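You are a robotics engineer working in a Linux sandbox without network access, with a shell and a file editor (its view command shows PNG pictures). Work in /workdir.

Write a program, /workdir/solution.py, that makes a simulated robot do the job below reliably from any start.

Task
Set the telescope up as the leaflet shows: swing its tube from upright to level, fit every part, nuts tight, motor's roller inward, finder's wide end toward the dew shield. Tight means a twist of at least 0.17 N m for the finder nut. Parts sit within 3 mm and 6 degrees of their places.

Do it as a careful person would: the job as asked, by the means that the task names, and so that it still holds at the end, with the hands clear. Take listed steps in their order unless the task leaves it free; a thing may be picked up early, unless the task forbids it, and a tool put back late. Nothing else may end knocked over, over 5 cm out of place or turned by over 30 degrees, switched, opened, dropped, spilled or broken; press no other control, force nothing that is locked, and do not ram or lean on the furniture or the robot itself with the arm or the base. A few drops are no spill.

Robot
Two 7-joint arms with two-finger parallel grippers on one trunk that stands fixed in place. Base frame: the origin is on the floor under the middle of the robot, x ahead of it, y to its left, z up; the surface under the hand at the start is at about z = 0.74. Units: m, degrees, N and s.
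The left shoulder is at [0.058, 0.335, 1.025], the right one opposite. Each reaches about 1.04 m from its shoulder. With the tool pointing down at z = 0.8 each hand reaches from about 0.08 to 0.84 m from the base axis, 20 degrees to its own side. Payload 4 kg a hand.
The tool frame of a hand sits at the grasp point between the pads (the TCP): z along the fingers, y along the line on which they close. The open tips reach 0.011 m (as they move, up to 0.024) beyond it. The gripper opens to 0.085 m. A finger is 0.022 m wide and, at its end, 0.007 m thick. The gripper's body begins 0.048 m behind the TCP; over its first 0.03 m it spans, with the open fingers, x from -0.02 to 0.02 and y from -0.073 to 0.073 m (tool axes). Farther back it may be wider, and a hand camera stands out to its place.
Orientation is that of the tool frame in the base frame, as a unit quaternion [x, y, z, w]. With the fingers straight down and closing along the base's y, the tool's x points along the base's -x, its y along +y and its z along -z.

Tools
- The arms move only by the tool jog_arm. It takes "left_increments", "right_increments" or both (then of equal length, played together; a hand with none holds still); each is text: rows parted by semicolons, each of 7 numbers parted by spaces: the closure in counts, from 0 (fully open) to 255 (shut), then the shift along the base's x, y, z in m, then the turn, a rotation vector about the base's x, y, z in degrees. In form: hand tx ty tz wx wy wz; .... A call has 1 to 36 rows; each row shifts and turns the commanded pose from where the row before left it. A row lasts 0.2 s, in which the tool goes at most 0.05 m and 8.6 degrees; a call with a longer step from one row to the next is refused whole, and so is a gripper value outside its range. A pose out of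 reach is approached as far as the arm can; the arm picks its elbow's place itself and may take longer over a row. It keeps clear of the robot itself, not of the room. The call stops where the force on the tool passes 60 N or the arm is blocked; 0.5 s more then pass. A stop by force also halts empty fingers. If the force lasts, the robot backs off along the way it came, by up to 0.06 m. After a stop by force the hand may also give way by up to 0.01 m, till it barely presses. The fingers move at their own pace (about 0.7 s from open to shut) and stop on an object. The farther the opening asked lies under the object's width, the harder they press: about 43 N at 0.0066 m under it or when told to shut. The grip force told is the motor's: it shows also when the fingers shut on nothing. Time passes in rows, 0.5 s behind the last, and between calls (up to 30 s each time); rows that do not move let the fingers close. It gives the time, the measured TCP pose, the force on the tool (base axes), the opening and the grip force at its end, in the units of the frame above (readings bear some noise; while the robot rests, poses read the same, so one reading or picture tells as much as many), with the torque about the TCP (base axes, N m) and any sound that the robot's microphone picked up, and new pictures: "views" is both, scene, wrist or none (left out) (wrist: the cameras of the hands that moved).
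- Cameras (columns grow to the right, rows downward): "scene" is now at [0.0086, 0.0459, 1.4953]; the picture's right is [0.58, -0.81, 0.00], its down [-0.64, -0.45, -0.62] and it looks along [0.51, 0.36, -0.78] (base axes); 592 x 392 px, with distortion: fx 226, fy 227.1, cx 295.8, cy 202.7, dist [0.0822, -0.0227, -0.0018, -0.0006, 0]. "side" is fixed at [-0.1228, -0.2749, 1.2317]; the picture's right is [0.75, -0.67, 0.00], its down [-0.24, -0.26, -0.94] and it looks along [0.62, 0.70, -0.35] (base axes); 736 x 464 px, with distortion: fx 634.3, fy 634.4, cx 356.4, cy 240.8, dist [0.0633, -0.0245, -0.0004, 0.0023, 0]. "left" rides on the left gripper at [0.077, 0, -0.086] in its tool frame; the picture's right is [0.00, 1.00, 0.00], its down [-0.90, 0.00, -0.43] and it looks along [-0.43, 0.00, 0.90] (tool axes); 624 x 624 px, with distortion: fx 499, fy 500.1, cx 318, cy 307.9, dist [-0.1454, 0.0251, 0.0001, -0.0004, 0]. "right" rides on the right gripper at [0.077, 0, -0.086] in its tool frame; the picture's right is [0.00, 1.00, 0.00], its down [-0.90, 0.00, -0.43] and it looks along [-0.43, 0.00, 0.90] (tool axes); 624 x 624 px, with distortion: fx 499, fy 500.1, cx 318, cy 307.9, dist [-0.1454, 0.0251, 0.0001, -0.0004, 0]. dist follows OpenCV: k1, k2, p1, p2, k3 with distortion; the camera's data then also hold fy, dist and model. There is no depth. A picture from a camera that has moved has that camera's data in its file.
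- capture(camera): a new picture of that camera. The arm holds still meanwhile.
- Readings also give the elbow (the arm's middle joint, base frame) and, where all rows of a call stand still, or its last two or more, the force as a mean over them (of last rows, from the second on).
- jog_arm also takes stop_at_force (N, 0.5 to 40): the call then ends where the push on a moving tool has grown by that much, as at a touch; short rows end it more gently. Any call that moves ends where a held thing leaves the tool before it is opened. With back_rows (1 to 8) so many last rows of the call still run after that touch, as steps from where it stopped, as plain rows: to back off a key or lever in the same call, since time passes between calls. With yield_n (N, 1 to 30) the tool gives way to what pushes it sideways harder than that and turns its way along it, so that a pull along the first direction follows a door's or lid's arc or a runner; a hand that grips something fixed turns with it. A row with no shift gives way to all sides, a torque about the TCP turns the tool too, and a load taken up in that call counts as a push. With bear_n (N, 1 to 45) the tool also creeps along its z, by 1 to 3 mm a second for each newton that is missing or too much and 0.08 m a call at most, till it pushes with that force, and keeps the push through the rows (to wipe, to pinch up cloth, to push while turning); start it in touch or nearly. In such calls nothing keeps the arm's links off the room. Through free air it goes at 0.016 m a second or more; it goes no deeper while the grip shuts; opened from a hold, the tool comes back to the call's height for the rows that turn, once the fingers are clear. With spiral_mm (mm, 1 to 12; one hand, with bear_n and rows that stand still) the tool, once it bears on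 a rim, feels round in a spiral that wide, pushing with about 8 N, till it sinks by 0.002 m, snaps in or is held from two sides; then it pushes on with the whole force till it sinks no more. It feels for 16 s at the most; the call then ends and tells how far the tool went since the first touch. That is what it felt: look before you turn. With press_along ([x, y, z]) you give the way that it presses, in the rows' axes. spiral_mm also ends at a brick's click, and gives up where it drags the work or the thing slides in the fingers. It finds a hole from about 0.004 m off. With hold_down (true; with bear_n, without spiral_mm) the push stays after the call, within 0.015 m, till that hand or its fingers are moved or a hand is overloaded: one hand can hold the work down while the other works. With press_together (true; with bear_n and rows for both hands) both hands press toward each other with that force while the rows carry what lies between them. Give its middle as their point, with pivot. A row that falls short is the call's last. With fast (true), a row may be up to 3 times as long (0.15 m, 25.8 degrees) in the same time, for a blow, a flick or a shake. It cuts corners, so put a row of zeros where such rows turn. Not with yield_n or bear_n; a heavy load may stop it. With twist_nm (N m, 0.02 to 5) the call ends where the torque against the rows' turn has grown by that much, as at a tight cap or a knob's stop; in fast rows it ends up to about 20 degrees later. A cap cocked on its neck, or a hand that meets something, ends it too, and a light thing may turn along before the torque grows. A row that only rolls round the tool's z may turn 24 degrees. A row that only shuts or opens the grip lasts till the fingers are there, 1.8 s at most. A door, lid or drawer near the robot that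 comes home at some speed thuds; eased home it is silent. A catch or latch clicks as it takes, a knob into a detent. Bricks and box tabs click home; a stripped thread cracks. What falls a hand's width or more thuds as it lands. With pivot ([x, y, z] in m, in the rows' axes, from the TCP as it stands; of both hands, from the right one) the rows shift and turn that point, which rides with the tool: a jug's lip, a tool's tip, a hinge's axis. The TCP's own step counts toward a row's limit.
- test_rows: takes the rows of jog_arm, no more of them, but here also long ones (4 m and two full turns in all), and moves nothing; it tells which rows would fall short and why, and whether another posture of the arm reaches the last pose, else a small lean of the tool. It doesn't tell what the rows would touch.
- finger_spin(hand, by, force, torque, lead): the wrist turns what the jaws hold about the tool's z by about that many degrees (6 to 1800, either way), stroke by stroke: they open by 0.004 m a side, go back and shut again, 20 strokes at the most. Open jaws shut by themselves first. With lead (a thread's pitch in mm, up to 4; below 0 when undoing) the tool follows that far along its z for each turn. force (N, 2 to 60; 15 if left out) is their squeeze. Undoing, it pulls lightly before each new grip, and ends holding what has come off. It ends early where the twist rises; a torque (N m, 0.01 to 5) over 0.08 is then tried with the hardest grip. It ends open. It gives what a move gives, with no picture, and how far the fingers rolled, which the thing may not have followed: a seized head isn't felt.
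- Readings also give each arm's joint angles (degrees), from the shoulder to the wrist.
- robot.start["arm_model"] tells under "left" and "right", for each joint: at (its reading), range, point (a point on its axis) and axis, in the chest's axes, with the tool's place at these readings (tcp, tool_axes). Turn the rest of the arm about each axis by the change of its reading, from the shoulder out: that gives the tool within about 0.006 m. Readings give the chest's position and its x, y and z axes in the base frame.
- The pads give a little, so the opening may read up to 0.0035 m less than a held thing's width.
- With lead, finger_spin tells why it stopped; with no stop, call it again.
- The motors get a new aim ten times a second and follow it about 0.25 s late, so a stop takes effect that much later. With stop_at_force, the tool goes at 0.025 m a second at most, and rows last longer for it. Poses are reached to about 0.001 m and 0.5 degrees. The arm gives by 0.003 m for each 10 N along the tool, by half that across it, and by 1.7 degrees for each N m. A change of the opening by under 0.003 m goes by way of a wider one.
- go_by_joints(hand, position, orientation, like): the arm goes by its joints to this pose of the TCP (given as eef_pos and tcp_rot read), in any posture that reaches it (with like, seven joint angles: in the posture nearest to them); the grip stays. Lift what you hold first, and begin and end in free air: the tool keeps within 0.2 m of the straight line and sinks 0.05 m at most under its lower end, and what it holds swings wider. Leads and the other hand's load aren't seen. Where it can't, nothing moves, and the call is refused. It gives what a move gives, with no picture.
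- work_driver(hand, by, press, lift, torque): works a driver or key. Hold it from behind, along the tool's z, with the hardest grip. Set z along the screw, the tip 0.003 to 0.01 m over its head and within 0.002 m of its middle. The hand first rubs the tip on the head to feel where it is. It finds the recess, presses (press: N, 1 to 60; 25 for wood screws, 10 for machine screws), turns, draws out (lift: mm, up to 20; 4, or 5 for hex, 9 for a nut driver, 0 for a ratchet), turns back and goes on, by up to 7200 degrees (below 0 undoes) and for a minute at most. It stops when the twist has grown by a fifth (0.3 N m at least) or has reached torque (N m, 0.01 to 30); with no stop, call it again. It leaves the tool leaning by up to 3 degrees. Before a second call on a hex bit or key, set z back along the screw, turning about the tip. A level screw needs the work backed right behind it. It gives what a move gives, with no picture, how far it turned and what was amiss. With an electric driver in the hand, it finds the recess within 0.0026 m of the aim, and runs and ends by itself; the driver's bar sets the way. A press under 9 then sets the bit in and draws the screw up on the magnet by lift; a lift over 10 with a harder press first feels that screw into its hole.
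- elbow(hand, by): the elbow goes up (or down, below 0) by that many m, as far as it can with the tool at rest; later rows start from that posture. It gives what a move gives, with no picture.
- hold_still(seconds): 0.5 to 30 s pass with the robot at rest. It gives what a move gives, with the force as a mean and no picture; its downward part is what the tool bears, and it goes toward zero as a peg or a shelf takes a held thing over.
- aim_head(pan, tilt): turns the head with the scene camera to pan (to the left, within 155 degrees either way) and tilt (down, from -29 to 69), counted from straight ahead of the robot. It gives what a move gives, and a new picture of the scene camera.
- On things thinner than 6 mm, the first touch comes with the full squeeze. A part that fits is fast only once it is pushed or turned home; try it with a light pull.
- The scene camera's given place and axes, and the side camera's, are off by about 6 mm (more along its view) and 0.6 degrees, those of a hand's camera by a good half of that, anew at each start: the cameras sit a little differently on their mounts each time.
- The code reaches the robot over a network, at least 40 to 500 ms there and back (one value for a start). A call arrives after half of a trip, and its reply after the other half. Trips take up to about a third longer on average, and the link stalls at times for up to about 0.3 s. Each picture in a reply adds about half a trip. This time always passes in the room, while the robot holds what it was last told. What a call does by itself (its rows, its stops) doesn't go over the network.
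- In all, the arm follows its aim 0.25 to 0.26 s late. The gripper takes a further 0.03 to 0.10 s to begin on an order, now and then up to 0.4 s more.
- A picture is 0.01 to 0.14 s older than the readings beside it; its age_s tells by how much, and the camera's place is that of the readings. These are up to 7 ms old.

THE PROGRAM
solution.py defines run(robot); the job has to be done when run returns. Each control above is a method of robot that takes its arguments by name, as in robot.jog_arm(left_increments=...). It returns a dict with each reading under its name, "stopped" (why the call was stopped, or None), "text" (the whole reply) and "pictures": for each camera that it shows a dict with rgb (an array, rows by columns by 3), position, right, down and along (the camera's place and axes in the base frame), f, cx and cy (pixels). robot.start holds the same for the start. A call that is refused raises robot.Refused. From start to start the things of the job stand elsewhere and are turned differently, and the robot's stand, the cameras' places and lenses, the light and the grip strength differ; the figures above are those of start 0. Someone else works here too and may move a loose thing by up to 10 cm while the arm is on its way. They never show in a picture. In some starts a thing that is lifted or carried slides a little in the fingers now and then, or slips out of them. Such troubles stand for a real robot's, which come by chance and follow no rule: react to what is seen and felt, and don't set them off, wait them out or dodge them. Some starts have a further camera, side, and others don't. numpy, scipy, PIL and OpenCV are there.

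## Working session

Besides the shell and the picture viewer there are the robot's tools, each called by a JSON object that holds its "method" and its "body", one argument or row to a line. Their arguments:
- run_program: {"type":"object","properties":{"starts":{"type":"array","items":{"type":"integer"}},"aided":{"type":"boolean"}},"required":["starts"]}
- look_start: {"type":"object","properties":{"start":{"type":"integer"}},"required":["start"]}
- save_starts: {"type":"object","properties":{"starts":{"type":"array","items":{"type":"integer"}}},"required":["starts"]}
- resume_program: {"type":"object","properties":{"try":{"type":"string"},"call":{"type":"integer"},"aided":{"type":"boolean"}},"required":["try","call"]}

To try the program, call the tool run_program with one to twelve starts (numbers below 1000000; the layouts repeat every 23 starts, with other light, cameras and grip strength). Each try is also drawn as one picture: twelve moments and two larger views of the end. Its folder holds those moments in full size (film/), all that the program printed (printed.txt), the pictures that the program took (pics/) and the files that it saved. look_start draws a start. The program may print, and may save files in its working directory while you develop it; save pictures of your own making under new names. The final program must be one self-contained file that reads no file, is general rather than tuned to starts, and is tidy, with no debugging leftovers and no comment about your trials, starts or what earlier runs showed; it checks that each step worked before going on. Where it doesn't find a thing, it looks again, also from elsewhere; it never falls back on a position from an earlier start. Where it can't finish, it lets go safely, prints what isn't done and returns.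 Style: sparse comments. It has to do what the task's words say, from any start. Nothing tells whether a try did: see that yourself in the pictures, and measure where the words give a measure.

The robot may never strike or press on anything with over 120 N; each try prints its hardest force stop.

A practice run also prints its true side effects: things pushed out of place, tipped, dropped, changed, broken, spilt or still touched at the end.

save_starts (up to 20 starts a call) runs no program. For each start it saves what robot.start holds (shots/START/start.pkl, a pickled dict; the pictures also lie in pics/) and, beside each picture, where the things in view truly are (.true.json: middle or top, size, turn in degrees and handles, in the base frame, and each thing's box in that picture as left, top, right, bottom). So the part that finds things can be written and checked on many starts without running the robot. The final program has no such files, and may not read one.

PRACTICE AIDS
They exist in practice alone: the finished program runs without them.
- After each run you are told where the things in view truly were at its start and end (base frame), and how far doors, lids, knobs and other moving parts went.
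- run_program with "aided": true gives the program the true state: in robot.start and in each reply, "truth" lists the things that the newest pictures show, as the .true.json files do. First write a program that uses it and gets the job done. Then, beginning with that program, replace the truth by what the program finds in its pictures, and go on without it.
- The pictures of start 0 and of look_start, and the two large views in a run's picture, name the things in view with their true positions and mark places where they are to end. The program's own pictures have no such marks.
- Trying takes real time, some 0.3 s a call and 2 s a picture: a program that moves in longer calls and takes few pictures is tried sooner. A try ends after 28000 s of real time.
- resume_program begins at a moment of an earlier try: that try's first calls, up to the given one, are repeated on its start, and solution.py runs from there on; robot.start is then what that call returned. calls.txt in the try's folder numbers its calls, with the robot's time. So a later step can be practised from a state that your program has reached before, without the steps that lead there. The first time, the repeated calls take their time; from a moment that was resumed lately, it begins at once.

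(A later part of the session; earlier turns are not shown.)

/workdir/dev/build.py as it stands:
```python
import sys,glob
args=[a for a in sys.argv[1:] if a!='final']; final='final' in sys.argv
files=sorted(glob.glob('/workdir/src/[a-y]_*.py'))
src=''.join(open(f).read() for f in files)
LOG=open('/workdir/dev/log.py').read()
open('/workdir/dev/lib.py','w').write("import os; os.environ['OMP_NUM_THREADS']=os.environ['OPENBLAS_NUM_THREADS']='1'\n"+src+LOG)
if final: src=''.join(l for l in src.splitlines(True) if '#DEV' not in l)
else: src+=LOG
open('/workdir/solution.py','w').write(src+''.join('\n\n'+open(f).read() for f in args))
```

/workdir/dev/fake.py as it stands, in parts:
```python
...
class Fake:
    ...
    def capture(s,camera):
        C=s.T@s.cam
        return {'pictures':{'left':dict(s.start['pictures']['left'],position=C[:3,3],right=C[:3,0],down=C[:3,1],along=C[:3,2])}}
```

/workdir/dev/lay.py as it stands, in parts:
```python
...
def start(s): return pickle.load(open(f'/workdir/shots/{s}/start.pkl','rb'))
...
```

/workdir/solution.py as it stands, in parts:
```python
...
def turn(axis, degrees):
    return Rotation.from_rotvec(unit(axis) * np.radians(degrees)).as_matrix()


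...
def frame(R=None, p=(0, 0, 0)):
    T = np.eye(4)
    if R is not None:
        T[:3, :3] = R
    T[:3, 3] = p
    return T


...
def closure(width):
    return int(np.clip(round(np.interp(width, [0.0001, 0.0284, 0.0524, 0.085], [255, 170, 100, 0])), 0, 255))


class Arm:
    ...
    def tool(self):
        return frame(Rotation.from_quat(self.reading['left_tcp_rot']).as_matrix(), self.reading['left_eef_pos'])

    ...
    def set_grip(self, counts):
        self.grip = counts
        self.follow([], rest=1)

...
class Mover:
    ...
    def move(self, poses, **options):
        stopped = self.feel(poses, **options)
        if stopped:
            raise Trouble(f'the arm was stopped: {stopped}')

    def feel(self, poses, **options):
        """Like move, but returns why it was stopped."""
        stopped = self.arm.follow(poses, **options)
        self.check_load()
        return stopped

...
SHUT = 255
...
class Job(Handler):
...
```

{"method": "run_program", "body": {
  "starts": [50,51,52,53,54]
}}

```text
start 50: the program ran to its end; ended at 1403 s after 533 calls; force stops 0; side effects: none; picture: runs/035_start50/film.png
truly, at the start (base frame, m): roller motor middle [0.271, 0.502, 0.77], turned 53.0 degrees; battery pack middle [0.291, 0.741, 0.766], turned 61.0 degrees; keypad middle [0.271, 0.61, 0.76], turned 44.0 degrees; blue eyepiece middle [0.62, 0.164, 0.769], turned 52.0 degrees; green eyepiece middle [0.3, 0.111, 0.775], turned -109.0 degrees; red eyepiece middle [0.346, 0.001, 0.773], turned 128.0 degrees; barlow lens middle [0.65, 0.299, 0.77], turned 36.0 degrees; counterweight middle [0.255, 0.209, 0.76], turned 159.0 degrees; dew shield middle [0.52, 0.675, 0.781], turned -5.0 degrees; finder bracket middle [0.499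, 0.167, 0.764], turned -4.0 degrees; finder scope middle [0.423, 0.717, 0.772], turned -32.0 degrees; finder nut middle [0.294, 0.414, 0.756], turned 137.0 degrees; finder nut middle [0.306, 0.274, 0.756], turned 118.0 degrees; telescope tube middle [0.487, 0.412, 0.956], turned to -0.0 degrees (shut 0.0, open 90.0); telescope stand middle [0.45, 0.41, 0.857], turned -90.0 degrees; telescope board middle [0.405, 0.41, 0.75], turned -90.0 degrees
truly, at the end (base frame, m): roller motor middle [0.418, 0.462, 0.949], turned -90.0 degrees; battery pack middle [0.403, 0.538, 0.784], turned 90.0 degrees; keypad middle [0.403, 0.404, 0.778], turned 90.0 degrees; blue eyepiece middle [0.403, 0.34, 0.798], turned -22.0 degrees; green eyepiece middle [0.402, 0.282, 0.795], turned -79.0 degrees; red eyepiece middle [0.49, 0.554, 1.042], turned 146.0 degrees; barlow lens middle [0.49, 0.555, 1.001], turned -100.0 degrees; counterweight middle [0.491, 0.315, 0.988], turned 129.0 degrees; dew shield middle [0.49, 0.255, 0.949], turned -86.0 degrees; finder bracket middle [0.49, 0.411, 0.994], turned 90.0 degrees; finder scope middle [0.489, 0.415, 1.02], turned -90.0 degrees; finder nut middle [0.49, 0.458, 0.992], turned -170.0 degrees; finder nut middle [0.49, 0.362, 0.993], turned -35.0 degrees; telescope tube middle [0.488, 0.403, 0.951], turned to 89.7 degrees (shut 0.0, open 90.0)
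truly, parts that move: telescope tube turns from 0 (shut) to 90 (open) degrees: -0 at the start, -0 to 90 on the way, 89.7 at the end
Trying again: the red eyepiece slipped out of the fingers.
The telescope is set up.

start 51: the program ran to its end; ended at 1305 s after 490 calls; force stops 0; side effects: none; picture: runs/035_start51/film.png
truly, at the start (base frame, m): roller motor middle [0.318, 0.788, 0.77], turned 22.0 degrees; battery pack middle [0.394, 0.79, 0.766], turned -107.0 degrees; keypad middle [0.3, 0.61, 0.76], turned -121.0 degrees; blue eyepiece middle [0.597, 0.151, 0.778], turned 72.0 degrees; green eyepiece middle [0.343, 0.216, 0.775], turned -97.0 degrees; red eyepiece middle [0.307, 0.477, 0.782], turned -175.0 degrees; barlow lens middle [0.496, 0.286, 0.779], turned 116.0 degrees; counterweight middle [0.33, 0.136, 0.756], turned 148.0 degrees; dew shield middle [0.57, 0.775, 0.781], turned -3.0 degrees; finder bracket middle [0.33, 0.363, 0.764], turned 1.0 degrees; finder scope middle [0.457, 0.904, 0.763], turned 75.0 degrees; finder nut middle [0.401, 0.263, 0.756], turned 61.0 degrees; finder nut middle [0.493, 0.154, 0.756], turned -114.0 degrees; telescope tube middle [0.538, 0.512, 0.956], turned to -0.0 degrees (shut 0.0, open 90.0); telescope stand middle [0.5, 0.51, 0.857], turned -90.0 degrees; telescope board middle [0.455, 0.51, 0.75], turned -90.0 degrees
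truly, at the end (base frame, m): roller motor middle [0.469, 0.563, 0.949], turned -90.0 degrees; battery pack middle [0.452, 0.638, 0.784], turned 90.0 degrees; keypad middle [0.452, 0.504, 0.778], turned -90.0 degrees; blue eyepiece middle [0.452, 0.44, 0.798], turned -108.0 degrees; green eyepiece middle [0.451, 0.382, 0.795], turned 143.0 degrees; red eyepiece middle [0.54, 0.655, 1.042], turned 20.0 degrees; barlow lens middle [0.54, 0.655, 1.001], turned 72.0 degrees; counterweight middle [0.54, 0.415, 0.988], turned -50.0 degrees; dew shield middle [0.54, 0.356, 0.949], turned -82.0 degrees; finder bracket middle [0.539, 0.51, 0.994], turned -90.0 degrees; finder scope middle [0.539, 0.514, 1.02], turned -90.0 degrees; finder nut middle [0.54, 0.558, 0.992], turned 112.0 degrees; finder nut middle [0.54, 0.462, 0.993], turned -61.0 degrees; telescope tube middle [0.538, 0.503, 0.951], turned to 89.8 degrees (shut 0.0, open 90.0)
truly, parts that move: telescope tube turns from 0 (shut) to 90 (open) degrees: -0 at the start, -0 to 90 on the way, 89.8 at the end
The telescope is set up.

start 52: the program ran to its end; ended at 1532 s after 588 calls; force stops 0; side effects: none; picture: runs/035_start52/film.png
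truly, at the start (base frame, m): roller motor middle [0.645, 0.645, 0.761], turned -109.0 degrees; battery pack middle [0.26, 0.786, 0.766], turned 101.0 degrees; keypad middle [0.251, 0.647, 0.76], turned -58.0 degrees; blue eyepiece middle [0.597, 0.469, 0.769], turned -78.0 degrees; green eyepiece middle [0.458, 0.209, 0.775], turned 168.0 degrees; red eyepiece middle [0.264, 0.22, 0.782], turned -70.0 degrees; barlow lens middle [0.426, 0.363, 0.779], turned 98.0 degrees; counterweight middle [0.339, 0.282, 0.76], turned -58.0 degrees; dew shield middle [0.52, 0.825, 0.781], turned 2.0 degrees; finder bracket middle [0.309, 0.44, 0.764], turned 79.0 degrees; finder scope middle [0.358, 0.85, 0.772], turned -156.0 degrees; finder nut middle [0.322, 0.191, 0.751], turned -19.0 degrees; finder nut middle [0.608, 0.217, 0.747], turned 47.0 degrees; telescope tube middle [0.487, 0.562, 0.956], turned to -0.0 degrees (shut 0.0, open 90.0); telescope stand middle [0.45, 0.56, 0.857], turned -90.0 degrees; red lead middle [0.563, -0.023, 0.743]
truly, at the end (base frame, m): roller motor middle [0.419, 0.613, 0.949], turned -90.0 degrees; battery pack middle [0.402, 0.688, 0.784], turned 90.0 degrees; keypad middle [0.402, 0.554, 0.778], turned 89.0 degrees; blue eyepiece middle [0.402, 0.49, 0.798], turned 86.0 degrees; green eyepiece middle [0.402, 0.432, 0.795], turned -41.0 degrees; red eyepiece middle [0.49, 0.706, 1.042], turned 158.0 degrees; barlow lens middle [0.49, 0.706, 1.001], turned 26.0 degrees; counterweight middle [0.49, 0.465, 0.988], turned 15.0 degrees; dew shield middle [0.489, 0.406, 0.949], turned -83.0 degrees; finder bracket middle [0.489, 0.56, 0.994], turned -90.0 degrees; finder scope middle [0.49, 0.564, 1.02], turned -90.0 degrees; finder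 nut middle [0.49, 0.608, 0.992], turned 110.0 degrees; finder nut middle [0.49, 0.512, 0.993], turned 9.0 degrees; telescope tube middle [0.487, 0.553, 0.951], turned to 89.8 degrees (shut 0.0, open 90.0)
truly, parts that move: telescope tube turns from 0 (shut) to 90 (open) degrees: -0 at the start, -0 to 90 on the way, 89.8 at the end
Trying again: the fingers did not get round the blue eyepiece.
Trying again: the finder nut slipped out of the fingers.
Trying again: the finder nut slipped out of the fingers.
The telescope is set up.

start 53: the program ran to its end; ended at 1322 s after 484 calls; force stops 0; side effects: none; picture: runs/035_start53/film.png
truly, at the start (base frame, m): roller motor middle [0.292, 0.744, 0.77], turned -80.0 degrees; battery pack middle [0.248, 0.941, 0.766], turned -1.0 degrees; keypad middle [0.299, 0.614, 0.76], turned 0.0 degrees; blue eyepiece middle [0.426, 0.376, 0.778], turned 21.0 degrees; green eyepiece middle [0.303, 0.324, 0.775], turned 17.0 degrees; red eyepiece middle [0.63, 0.429, 0.773], turned -19.0 degrees; barlow lens middle [0.378, 0.236, 0.76], turned -1.0 degrees; counterweight middle [0.284, 0.487, 0.76], turned 58.0 degrees; dew shield middle [0.52, 0.925, 0.781], turned -1.0 degrees; finder bracket middle [0.227, 0.753, 0.755], turned -89.0 degrees; finder scope middle [0.481, 1.075, 0.763], turned -125.0 degrees; finder nut middle [0.331, 0.375, 0.756], turned -163.0 degrees; finder nut middle [0.634, 0.615, 0.747], turned -110.0 degrees; telescope tube middle [0.488, 0.662, 0.956], turned to -0.0 degrees (shut 0.0, open 90.0); telescope stand middle [0.45, 0.66, 0.857], turned -90.0 degrees; telescope board middle [0.405, 0.66, 0.75], turned -90.0 degrees
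truly, at the end (base frame, m): roller motor middle [0.419, 0.712, 0.949], turned -90.0 degrees; battery pack middle [0.403, 0.788, 0.784], turned 90.0 degrees; keypad middle [0.402, 0.654, 0.778], turned 90.0 degrees; blue eyepiece middle [0.403, 0.59, 0.798], turned -84.0 degrees; green eyepiece middle [0.402, 0.532, 0.795], turned -14.0 degrees; red eyepiece middle [0.49, 0.804, 1.043], turned 11.0 degrees; barlow lens middle [0.49, 0.804, 1.002], turned 148.0 degrees; counterweight middle [0.491, 0.565, 0.988], turned -92.0 degrees; dew shield middle [0.49, 0.506, 0.949], turned -179.0 degrees; finder bracket middle [0.49, 0.66, 0.994], turned 90.0 degrees; finder scope middle [0.49, 0.664, 1.02], turned -90.0 degrees; finder nut middle [0.49, 0.612, 0.993], turned 114.0 degrees; finder nut middle [0.49, 0.708, 0.992], turned -88.0 degrees; telescope tube middle [0.488, 0.653, 0.951], turned to 89.8 degrees (shut 0.0, open 90.0)
truly, parts that move: telescope tube turns from 0 (shut) to 90 (open) degrees: -0 at the start, -0 to 90 on the way, 89.8 at the end
The telescope is set up.

start 54: the program ran to its end; ended at 2393 s after 1290 calls; force stops 0; side effects: none; picture: runs/035_start54/film.png
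truly, at the start (base frame, m): roller motor middle [0.37, 0.817, 0.761], turned 16.0 degrees; battery pack middle [0.3, 0.722, 0.766], turned -34.0 degrees; keypad middle [0.312, 0.584, 0.76], turned -76.0 degrees; blue eyepiece middle [0.679, 0.304, 0.758], turned 86.0 degrees; green eyepiece middle [0.658, 0.067, 0.759], turned 98.0 degrees; red eyepiece middle [0.517, 0.012, 0.773], turned 34.0 degrees; barlow lens middle [0.349, 0.068, 0.779], turned -16.0 degrees; counterweight middle [0.357, 0.173, 0.76], turned -29.0 degrees; dew shield middle [0.57, 0.675, 0.781], turned -1.0 degrees; finder bracket middle [0.324, 0.386, 0.764], turned 175.0 degrees; finder scope middle [0.594, 0.815, 0.763], turned -79.0 degrees; finder nut middle [0.285, 0.112, 0.749], turned 32.0 degrees; finder nut middle [0.299, 0.336, 0.756], turned -53.0 degrees; telescope tube middle [0.537, 0.412, 0.956], turned to -0.0 degrees (shut 0.0, open 90.0); telescope stand middle [0.5, 0.41, 0.857], turned -90.0 degrees; telescope board middle [0.455, 0.41, 0.75], turned -90.0 degrees
truly, at the end (base frame, m): roller motor middle [0.468, 0.463, 0.949], turned -90.0 degrees; battery pack middle [0.453, 0.538, 0.784], turned -90.0 degrees; keypad middle [0.452, 0.405, 0.778], turned 89.0 degrees; blue eyepiece middle [0.451, 0.34, 0.798], turned -86.0 degrees; green eyepiece middle [0.451, 0.282, 0.795], turned 164.0 degrees; red eyepiece middle [0.541, 0.555, 1.042], turned 26.0 degrees; barlow lens middle [0.54, 0.555, 1.001], turned -151.0 degrees; counterweight middle [0.539, 0.315, 0.989], turned -120.0 degrees; dew shield middle [0.539, 0.256, 0.949], turned -87.0 degrees; finder bracket middle [0.54, 0.41, 0.994], turned -90.0 degrees; finder scope middle [0.54, 0.415, 1.02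], turned -90.0 degrees; finder nut middle [0.54, 0.458, 0.992], turned -141.0 degrees; finder nut middle [0.54, 0.362, 0.993], turned 155.0 degrees; telescope tube middle [0.537, 0.403, 0.951], turned to 89.6 degrees (shut 0.0, open 90.0)
truly, parts that move: telescope tube turns from 0 (shut) to 90 (open) degrees: -0 at the start, -0 to 90 on the way, 89.6 at the end
Trying again: the red eyepiece slipped out of the fingers.
The telescope is set up.
```

```bash
cd /workdir; cmp solution.py /tmp/final_035.py && echo same; for s in 50 51 52 53 54; do echo $s; awk '/finger_spin/{l=$1; f=1; next} f&&/capture/{printf "  calls after last spin: %d (spin %d)\n",$1-l,l; f=0}' runs/035_start$s/calls.txt; done
```

```text
same
50
  calls after last spin: 13 (spin 307)
  calls after last spin: 19 (spin 362)
51
  calls after last spin: 23 (spin 321)
  calls after last spin: 16 (spin 378)
52
  calls after last spin: 20 (spin 375)
  calls after last spin: 20 (spin 434)
53
  calls after last spin: 28 (spin 305)
  calls after last spin: 23 (spin 369)
54
  calls after last spin: 352 (spin 354)
  calls after last spin: 437 (spin 738)
```

{"method": "run_program", "body": {
  "starts": [55,57,58,59,60]
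}}

```text
start 55: the program ran to its end; ended at 2460 s after 1376 calls; force stops 0; side effects: none; picture: runs/036_start55/film.png
truly, at the start (base frame, m): roller motor middle [0.396, 0.654, 0.77], turned 104.0 degrees; battery pack middle [0.507, 0.786, 0.763], turned -16.0 degrees; keypad middle [0.31, 0.588, 0.76], turned -111.0 degrees; blue eyepiece middle [0.302, 0.204, 0.778], turned 123.0 degrees; green eyepiece middle [0.301, 0.076, 0.775], turned 80.0 degrees; red eyepiece middle [0.336, 0.279, 0.782], turned -26.0 degrees; barlow lens middle [0.676, 0.188, 0.77], turned 122.0 degrees; counterweight middle [0.417, 0.042, 0.757], turned -114.0 degrees; dew shield middle [0.57, 0.675, 0.781], turned -4.0 degrees; finder bracket middle [0.345, 0.38, 0.764], turned -90.0 degrees; finder scope middle [0.392, 0.834, 0.763], turned -180.0 degrees; finder nut middle [0.664, 0.314, 0.747], turned 135.0 degrees; finder nut middle [0.505, 0.103, 0.756], turned -53.0 degrees; telescope tube middle [0.538, 0.412, 0.956], turned to -0.0 degrees (shut 0.0, open 90.0); telescope stand middle [0.5, 0.41, 0.857], turned -90.0 degrees; telescope board middle [0.455, 0.41, 0.75], turned -90.0 degrees
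truly, at the end (base frame, m): roller motor middle [0.47, 0.463, 0.949], turned -90.0 degrees; battery pack middle [0.454, 0.539, 0.784], turned -90.0 degrees; keypad middle [0.453, 0.404, 0.778], turned 90.0 degrees; blue eyepiece middle [0.452, 0.341, 0.798], turned 62.0 degrees; green eyepiece middle [0.452, 0.282, 0.795], turned 5.0 degrees; red eyepiece middle [0.541, 0.555, 1.043], turned 169.0 degrees; barlow lens middle [0.541, 0.555, 1.002], turned -164.0 degrees; counterweight middle [0.54, 0.315, 0.988], turned 96.0 degrees; dew shield middle [0.54, 0.256, 0.948], turned -103.0 degrees; finder bracket middle [0.541, 0.409, 0.994], turned 90.0 degrees; finder scope middle [0.54, 0.414, 1.02], turned -90.0 degrees; finder nut middle [0.54, 0.362, 0.992], turned 117.0 degrees; finder nut middle [0.541, 0.458, 0.992], turned 61.0 degrees; telescope tube middle [0.538, 0.403, 0.951], turned to 89.9 degrees (shut 0.0, open 90.0)
truly, parts that move: telescope tube turns from 0 (shut) to 90 (open) degrees: -0 at the start, -0 to 90 on the way, 89.9 at the end
Trying again: the finder scope slipped out of the fingers.
The telescope is set up.

start 57: the program ran to its end; ended at 1576 s after 716 calls; force stops 0; side effects: none; picture: runs/036_start57/film.png
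truly, at the start (base frame, m): roller motor middle [0.392, 0.768, 0.77], turned 21.0 degrees; battery pack middle [0.304, 0.859, 0.766], turned -124.0 degrees; keypad middle [0.237, 0.439, 0.758], turned -165.0 degrees; blue eyepiece middle [0.638, 0.392, 0.769], turned -136.0 degrees; green eyepiece middle [0.309, 0.3, 0.775], turned 124.0 degrees; red eyepiece middle [0.411, 0.256, 0.782], turned 146.0 degrees; barlow lens middle [0.445, 0.159, 0.77], turned -123.0 degrees; counterweight middle [0.636, 0.492, 0.751], turned 33.0 degrees; dew shield middle [0.52, 0.825, 0.781], turned -6.0 degrees; finder bracket middle [0.272, 0.666, 0.764], turned -97.0 degrees; finder scope middle [0.426, 0.862, 0.772], turned -100.0 degrees; finder nut middle [0.548, 0.353, 0.756], turned 31.0 degrees; finder nut middle [0.373, 0.192, 0.751], turned -12.0 degrees; telescope tube middle [0.488, 0.562, 0.956], turned to -0.0 degrees (shut 0.0, open 90.0); telescope stand middle [0.45, 0.56, 0.857], turned -90.0 degrees; yellow lead middle [0.563, 0.102, 0.743]
truly, at the end (base frame, m): roller motor middle [0.418, 0.613, 0.949], turned -90.0 degrees; battery pack middle [0.402, 0.688, 0.784], turned -90.0 degrees; keypad middle [0.403, 0.555, 0.778], turned -90.0 degrees; blue eyepiece middle [0.402, 0.49, 0.798], turned 30.0 degrees; green eyepiece middle [0.401, 0.432, 0.795], turned 78.0 degrees; red eyepiece middle [0.491, 0.705, 1.042], turned -4.0 degrees; barlow lens middle [0.491, 0.705, 1.001], turned -109.0 degrees; counterweight middle [0.49, 0.465, 0.988], turned -87.0 degrees; dew shield middle [0.49, 0.406, 0.949], turned -84.0 degrees; finder bracket middle [0.489, 0.56, 0.994], turned -90.0 degrees; finder scope middle [0.49, 0.565, 1.02], turned -90.0 degrees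; finder nut middle [0.49, 0.512, 0.993], turned -164.0 degrees; finder nut middle [0.49, 0.608, 0.992], turned 85.0 degrees; telescope tube middle [0.487, 0.553, 0.951], turned to 89.7 degrees (shut 0.0, open 90.0)
truly, parts that move: telescope tube turns from 0 (shut) to 90 (open) degrees: -0 at the start, -0 to 90 on the way, 89.7 at the end
The telescope is set up.

start 58: the program ran to its end; ended at 1388 s after 543 calls; force stops 0; side effects: none; picture: runs/036_start58/film.png
truly, at the start (base frame, m): roller motor middle [0.634, 0.4, 0.761], turned 154.0 degrees; battery pack middle [0.287, 0.656, 0.766], turned 77.0 degrees; keypad middle [0.359, 0.721, 0.76], turned 86.0 degrees; blue eyepiece middle [0.554, 0.174, 0.778], turned -78.0 degrees; green eyepiece middle [0.299, 0.172, 0.775], turned -167.0 degrees; red eyepiece middle [0.336, 0.042, 0.773], turned -176.0 degrees; barlow lens middle [0.296, 0.248, 0.779], turned 102.0 degrees; counterweight middle [0.381, 0.16, 0.76], turned 18.0 degrees; dew shield middle [0.52, 0.725, 0.781], turned 1.0 degrees; finder bracket middle [0.308, 0.469, 0.764], turned -117.0 degrees; finder scope middle [0.333, 0.775, 0.772], turned 177.0 degrees; finder nut middle [0.558, 0.241, 0.756], turned 51.0 degrees; finder nut middle [0.237, 0.545, 0.751], turned 158.0 degrees; telescope tube middle [0.488, 0.462, 0.956], turned to -0.0 degrees (shut 0.0, open 90.0); yellow lead middle [0.563, 0.002, 0.743]; telescope stand middle [0.45, 0.46, 0.857], turned -90.0 degrees
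truly, at the end (base frame, m): roller motor middle [0.419, 0.512, 0.949], turned -90.0 degrees; battery pack middle [0.403, 0.588, 0.784], turned 90.0 degrees; keypad middle [0.402, 0.454, 0.778], turned -91.0 degrees; blue eyepiece middle [0.402, 0.389, 0.798], turned -153.0 degrees; green eyepiece middle [0.403, 0.332, 0.795], turned 102.0 degrees; red eyepiece middle [0.489, 0.605, 1.043], turned 124.0 degrees; barlow lens middle [0.49, 0.605, 1.002], turned -3.0 degrees; counterweight middle [0.491, 0.364, 0.988], turned 33.0 degrees; dew shield middle [0.49, 0.305, 0.948], turned -69.0 degrees; finder bracket middle [0.489, 0.459, 0.994], turned 90.0 degrees; finder scope middle [0.49, 0.463, 1.02], turned -90.0 degrees; finder nut middle [0.49, 0.411, 0.992], turned 164.0 degrees; finder nut middle [0.49, 0.507, 0.992], turned 54.0 degrees; telescope tube middle [0.488, 0.453, 0.951], turned to 89.9 degrees (shut 0.0, open 90.0)
truly, parts that move: telescope tube turns from 0 (shut) to 90 (open) degrees: -0 at the start, -0 to 90 on the way, 89.9 at the end
The telescope is set up.

start 59: the program ran to its end; ended at 1391 s after 482 calls; force stops 0; side effects: none; picture: runs/036_start59/film.png
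truly, at the start (base frame, m): roller motor middle [0.264, 0.667, 0.77], turned -57.0 degrees; battery pack middle [0.252, 0.565, 0.766], turned 72.0 degrees; keypad middle [0.259, 0.457, 0.76], turned 33.0 degrees; blue eyepiece middle [0.43, 0.162, 0.778], turned -107.0 degrees; green eyepiece middle [0.605, 0.132, 0.766], turned 54.0 degrees; red eyepiece middle [0.659, 0.298, 0.773], turned 50.0 degrees; barlow lens middle [0.249, 0.098, 0.779], turned 52.0 degrees; counterweight middle [0.318, 0.05, 0.76], turned 15.0 degrees; dew shield middle [0.52, 0.625, 0.781], turned -4.0 degrees; finder bracket middle [0.295, 0.33, 0.764], turned -90.0 degrees; finder scope middle [0.379, 0.796, 0.763], turned -74.0 degrees; finder nut middle [0.38, 0.032, 0.756], turned 134.0 degrees; finder nut middle [0.375, 0.12, 0.756], turned -152.0 degrees; telescope tube middle [0.487, 0.362, 0.956], turned to -0.0 degrees (shut 0.0, open 90.0); telescope stand middle [0.45, 0.36, 0.857], turned -90.0 degrees; yellow lead middle [0.563, -0.098, 0.743]
truly, at the end (base frame, m): roller motor middle [0.419, 0.413, 0.949], turned -90.0 degrees; battery pack middle [0.402, 0.488, 0.784], turned 90.0 degrees; keypad middle [0.401, 0.354, 0.778], turned -90.0 degrees; blue eyepiece middle [0.402, 0.29, 0.798], turned -167.0 degrees; green eyepiece middle [0.402, 0.232, 0.795], turned 154.0 degrees; red eyepiece middle [0.489, 0.505, 1.043], turned 35.0 degrees; barlow lens middle [0.489, 0.505, 1.002], turned -132.0 degrees; counterweight middle [0.49, 0.265, 0.988], turned -75.0 degrees; dew shield middle [0.49, 0.206, 0.948], turned -68.0 degrees; finder bracket middle [0.489, 0.36, 0.994], turned 90.0 degrees; finder scope middle [0.489, 0.365, 1.02], turned -90.0 degrees;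 finder nut middle [0.49, 0.312, 0.993], turned 129.0 degrees; finder nut middle [0.49, 0.408, 0.992], turned 20.0 degrees; telescope tube middle [0.487, 0.353, 0.951], turned to 89.9 degrees (shut 0.0, open 90.0)
truly, parts that move: telescope tube turns from 0 (shut) to 90 (open) degrees: -0 at the start, -0 to 90 on the way, 89.9 at the end
Trying again: the fingers did not get round the green eyepiece.
The telescope is set up.

start 60: the program ran to its end; ended at 1539 s after 564 calls; force stops 0; side effects: none; picture: runs/036_start60/film.png
truly, at the start (base frame, m): roller motor middle [0.307, 0.787, 0.77], turned 71.0 degrees; battery pack middle [0.401, 0.757, 0.766], turned 119.0 degrees; keypad middle [0.302, 0.614, 0.76], turned -103.0 degrees; blue eyepiece middle [0.497, 0.083, 0.759], turned -174.0 degrees; green eyepiece middle [0.315, 0.526, 0.775], turned 81.0 degrees; red eyepiece middle [0.433, 0.065, 0.773], turned -111.0 degrees; barlow lens middle [0.647, 0.573, 0.77], turned -123.0 degrees; counterweight middle [0.619, 0.146, 0.757], turned -45.0 degrees; dew shield middle [0.57, 0.775, 0.781], turned -6.0 degrees; finder bracket middle [0.298, 0.268, 0.764], turned -116.0 degrees; finder scope middle [0.403, 0.894, 0.763], turned -104.0 degrees; finder nut middle [0.665, 0.321, 0.747], turned 116.0 degrees; finder nut middle [0.536, 0.151, 0.756], turned 150.0 degrees; telescope tube middle [0.537, 0.512, 0.956], turned to -0.0 degrees (shut 0.0, open 90.0); telescope stand middle [0.5, 0.51, 0.857], turned -90.0 degrees; yellow lead middle [0.613, 0.052, 0.743]
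truly, at the end (base frame, m): roller motor middle [0.468, 0.563, 0.949], turned -90.0 degrees; battery pack middle [0.452, 0.638, 0.784], turned 90.0 degrees; keypad middle [0.452, 0.504, 0.778], turned -90.0 degrees; blue eyepiece middle [0.451, 0.441, 0.798], turned 60.0 degrees; green eyepiece middle [0.452, 0.382, 0.795], turned 34.0 degrees; red eyepiece middle [0.54, 0.656, 1.042], turned 160.0 degrees; barlow lens middle [0.54, 0.656, 1.001], turned 162.0 degrees; counterweight middle [0.539, 0.415, 0.988], turned 44.0 degrees; dew shield middle [0.54, 0.356, 0.949], turned -83.0 degrees; finder bracket middle [0.54, 0.511, 0.994], turned 90.0 degrees; finder scope middle [0.54, 0.515, 1.02], turned -90.0 degrees; finder nut middle [0.54, 0.558, 0.992], turned -138.0 degrees; finder nut middle [0.54, 0.462, 0.993], turned -67.0 degrees; telescope tube middle [0.537, 0.503, 0.951], turned to 89.8 degrees (shut 0.0, open 90.0)
truly, parts that move: telescope tube turns from 0 (shut) to 90 (open) degrees: -0 at the start, -0 to 90 on the way, 89.8 at the end
Trying again: the finder nut slipped out of the fingers.
The telescope is set up.
```

```bash
cd /workdir; cmp solution.py runs/036_start60/solution.py && echo same; for s in 55 57 58 59 60; do echo $s; awk '/finger_spin/{l=$1; f=1; next} f&&/capture/{printf "  calls after last spin: %d (spin %d, next capture %d)\n",$1-l,l,$1; f=0}' runs/036_start$s/calls.txt; done
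```

```text
same
55
  calls after last spin: 437 (spin 347, next capture 784)
  calls after last spin: 437 (spin 823, next capture 1260)
57
  calls after last spin: 218 (spin 336, next capture 554)
  calls after last spin: 27 (spin 588, next capture 615)
58
  calls after last spin: 44 (spin 330, next capture 374)
  calls after last spin: 40 (spin 409, next capture 449)
59
  calls after last spin: 22 (spin 310, next capture 332)
  calls after last spin: 24 (spin 365, next capture 389)
60
  calls after last spin: 53 (spin 319, next capture 372)
  calls after last spin: 14 (spin 454, next capture 468)
```

View /workdir/runs/036_start55/film.png

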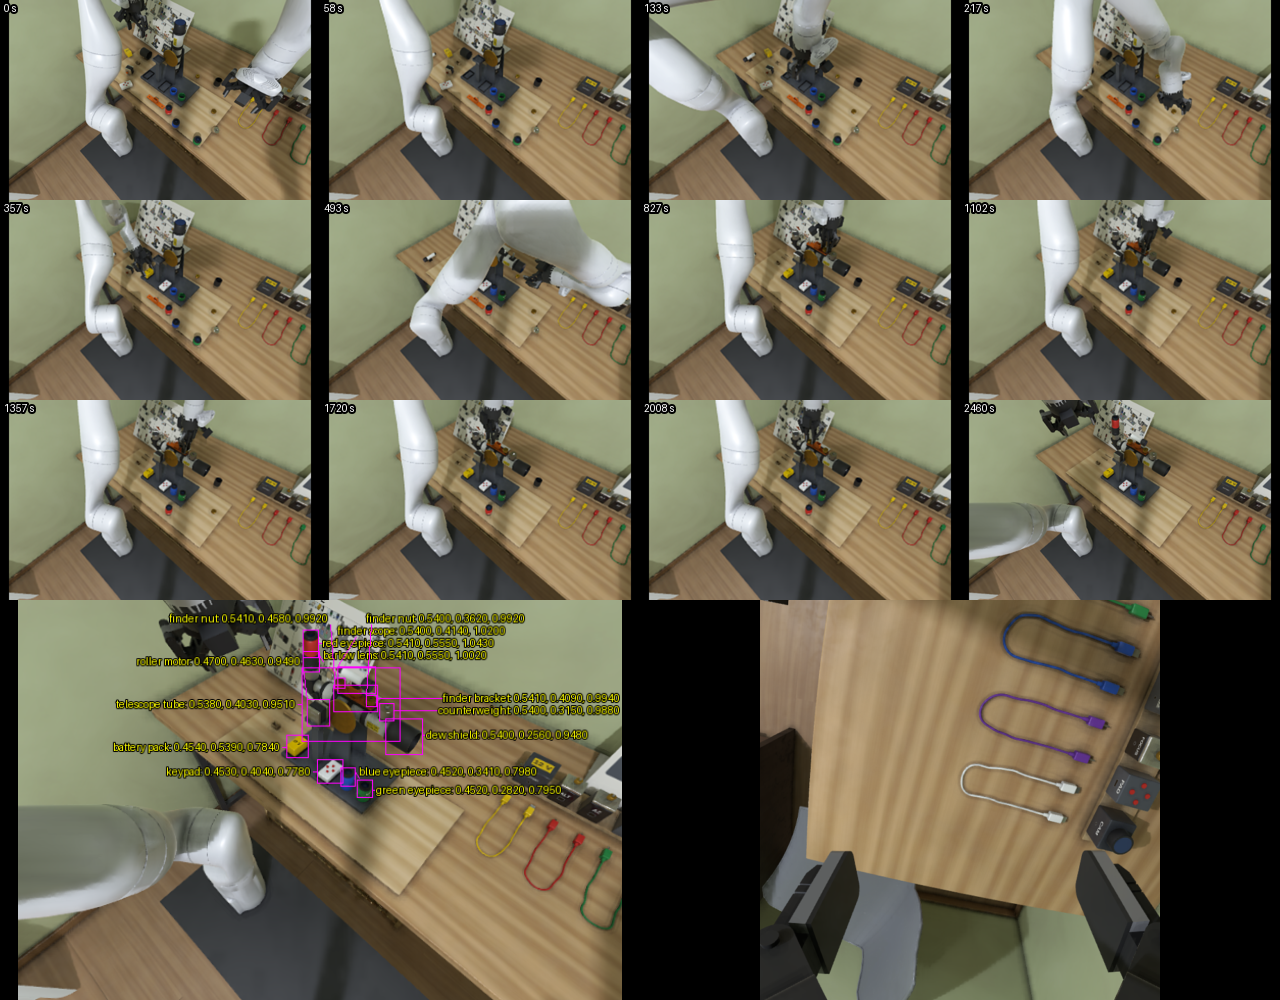

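```bash
cd /workdir; cat > /tmp/x.py <<'E'

def run(robot):
    class R:
        def __getattr__(s,k): return getattr(robot,k)
    r=R(); r.start=dict(robot.start); r.start.update(robot.hold_still(seconds=0.5)); r.start['pictures']=robot.capture(camera='left')['pictures']
    job=Job(r); arm=job.arm; CLOCK[0]=arm
    opening=arm.width
    middle=arm.tool@frame(turn(Z,-30))
    print('z',arm.tool[:3,3],'opening',opening)
    stroke = [middle @ frame(turn(Z, degrees)) for degrees in np.linspace(-30, 30, 25)]
    for k in range(2):
        job.feel(stroke[:1], stop_at_force=6)
        arm.set_grip(SHUT)
        print('gf',arm.reading['left_gripper_force'],arm.width)
        tw=[]
        for T in stroke[1:]:
            job.move([T],rest=1); tw.append(arm.twist)
        print(' '.join(f'{100*t:.0f}' for t in tw))
        arm.set_grip(closure(opening))
E
python3 dev/build.py /tmp/x.py
```

```text
(no output)
```

{"method": "resume_program", "body": {
  "try": "036_start55",
  "call": 780
}}

```text
start 55: the program ran to its end; ended at 1516 s after 56 calls; force stops 0; side effects: none; picture: runs/037_start55/film.png
truly, at the start (base frame, m): roller motor middle [0.396, 0.654, 0.77], turned 104.0 degrees; battery pack middle [0.507, 0.786, 0.763], turned -16.0 degrees; keypad middle [0.31, 0.588, 0.76], turned -111.0 degrees; blue eyepiece middle [0.302, 0.204, 0.778], turned 123.0 degrees; green eyepiece middle [0.301, 0.076, 0.775], turned 80.0 degrees; red eyepiece middle [0.336, 0.279, 0.782], turned -26.0 degrees; barlow lens middle [0.676, 0.188, 0.77], turned 122.0 degrees; counterweight middle [0.417, 0.042, 0.757], turned -114.0 degrees; dew shield middle [0.57, 0.675, 0.781], turned -4.0 degrees; finder bracket middle [0.345, 0.38,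 0.764], turned -90.0 degrees; finder scope middle [0.392, 0.834, 0.763], turned -180.0 degrees; finder nut middle [0.664, 0.314, 0.747], turned 135.0 degrees; finder nut middle [0.505, 0.103, 0.756], turned -53.0 degrees; telescope tube middle [0.538, 0.412, 0.956], turned to -0.0 degrees (shut 0.0, open 90.0); telescope stand middle [0.5, 0.41, 0.857], turned -90.0 degrees; telescope board middle [0.455, 0.41, 0.75], turned -90.0 degrees
truly, at the end (base frame, m): roller motor middle [0.47, 0.462, 0.949], turned -90.0 degrees; battery pack middle [0.454, 0.539, 0.784], turned -90.0 degrees; keypad middle [0.453, 0.404, 0.778], turned 90.0 degrees; blue eyepiece middle [0.452, 0.341, 0.798], turned 62.0 degrees; green eyepiece middle [0.453, 0.282, 0.795], turned 5.0 degrees; red eyepiece middle [0.336, 0.279, 0.782], turned -26.0 degrees; barlow lens middle [0.676, 0.188, 0.77], turned 122.0 degrees; counterweight middle [0.54, 0.315, 0.988], turned 96.0 degrees; dew shield middle [0.54, 0.256, 0.948], turned 170.0 degrees; finder bracket middle [0.541, 0.409, 0.994], turned 90.0 degrees; finder scope middle [0.392, 0.834, 0.763], turned -180.0 degrees; finder nut middle [0.541, 0.362, 0.992], turned 115.0 degrees; finder nut middle [0.505, 0.103, 0.756], turned -53.0 degrees; telescope tube middle [0.538, 0.403, 0.951], turned to 90.0 degrees (shut 0.0, open 90.0); telescope stand middle [0.501, 0.41, 0.857], turned -90.0 degrees; telescope board middle [0.455, 0.41, 0.75], turned -90.0 degrees
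truly, parts that move: telescope tube turns from 0 (shut) to 90 (open) degrees: -0 at the start, -0 to 90 on the way, 90 at the end
z [0.5415 0.3626 1.0175] opening 0.0306
gf 21.4 0.0251
17 14 13 9 12 6 -2 -2 7 18 21 22 21 14 10 12 7 8 0 1 6 15 22 22
gf 21.8 0.0246
14 17 14 9 10 3 3 4 15 13 22 17 19 12 10 4 13 5 5 -2 6 20 24 15
```

```bash
cd /workdir; cp runs/036_start60/solution.py solution.py; cmp solution.py /tmp/final_035.py && echo restored; python3 -m py_compile solution.py && echo compiles
```

```text
restored
compiles
```

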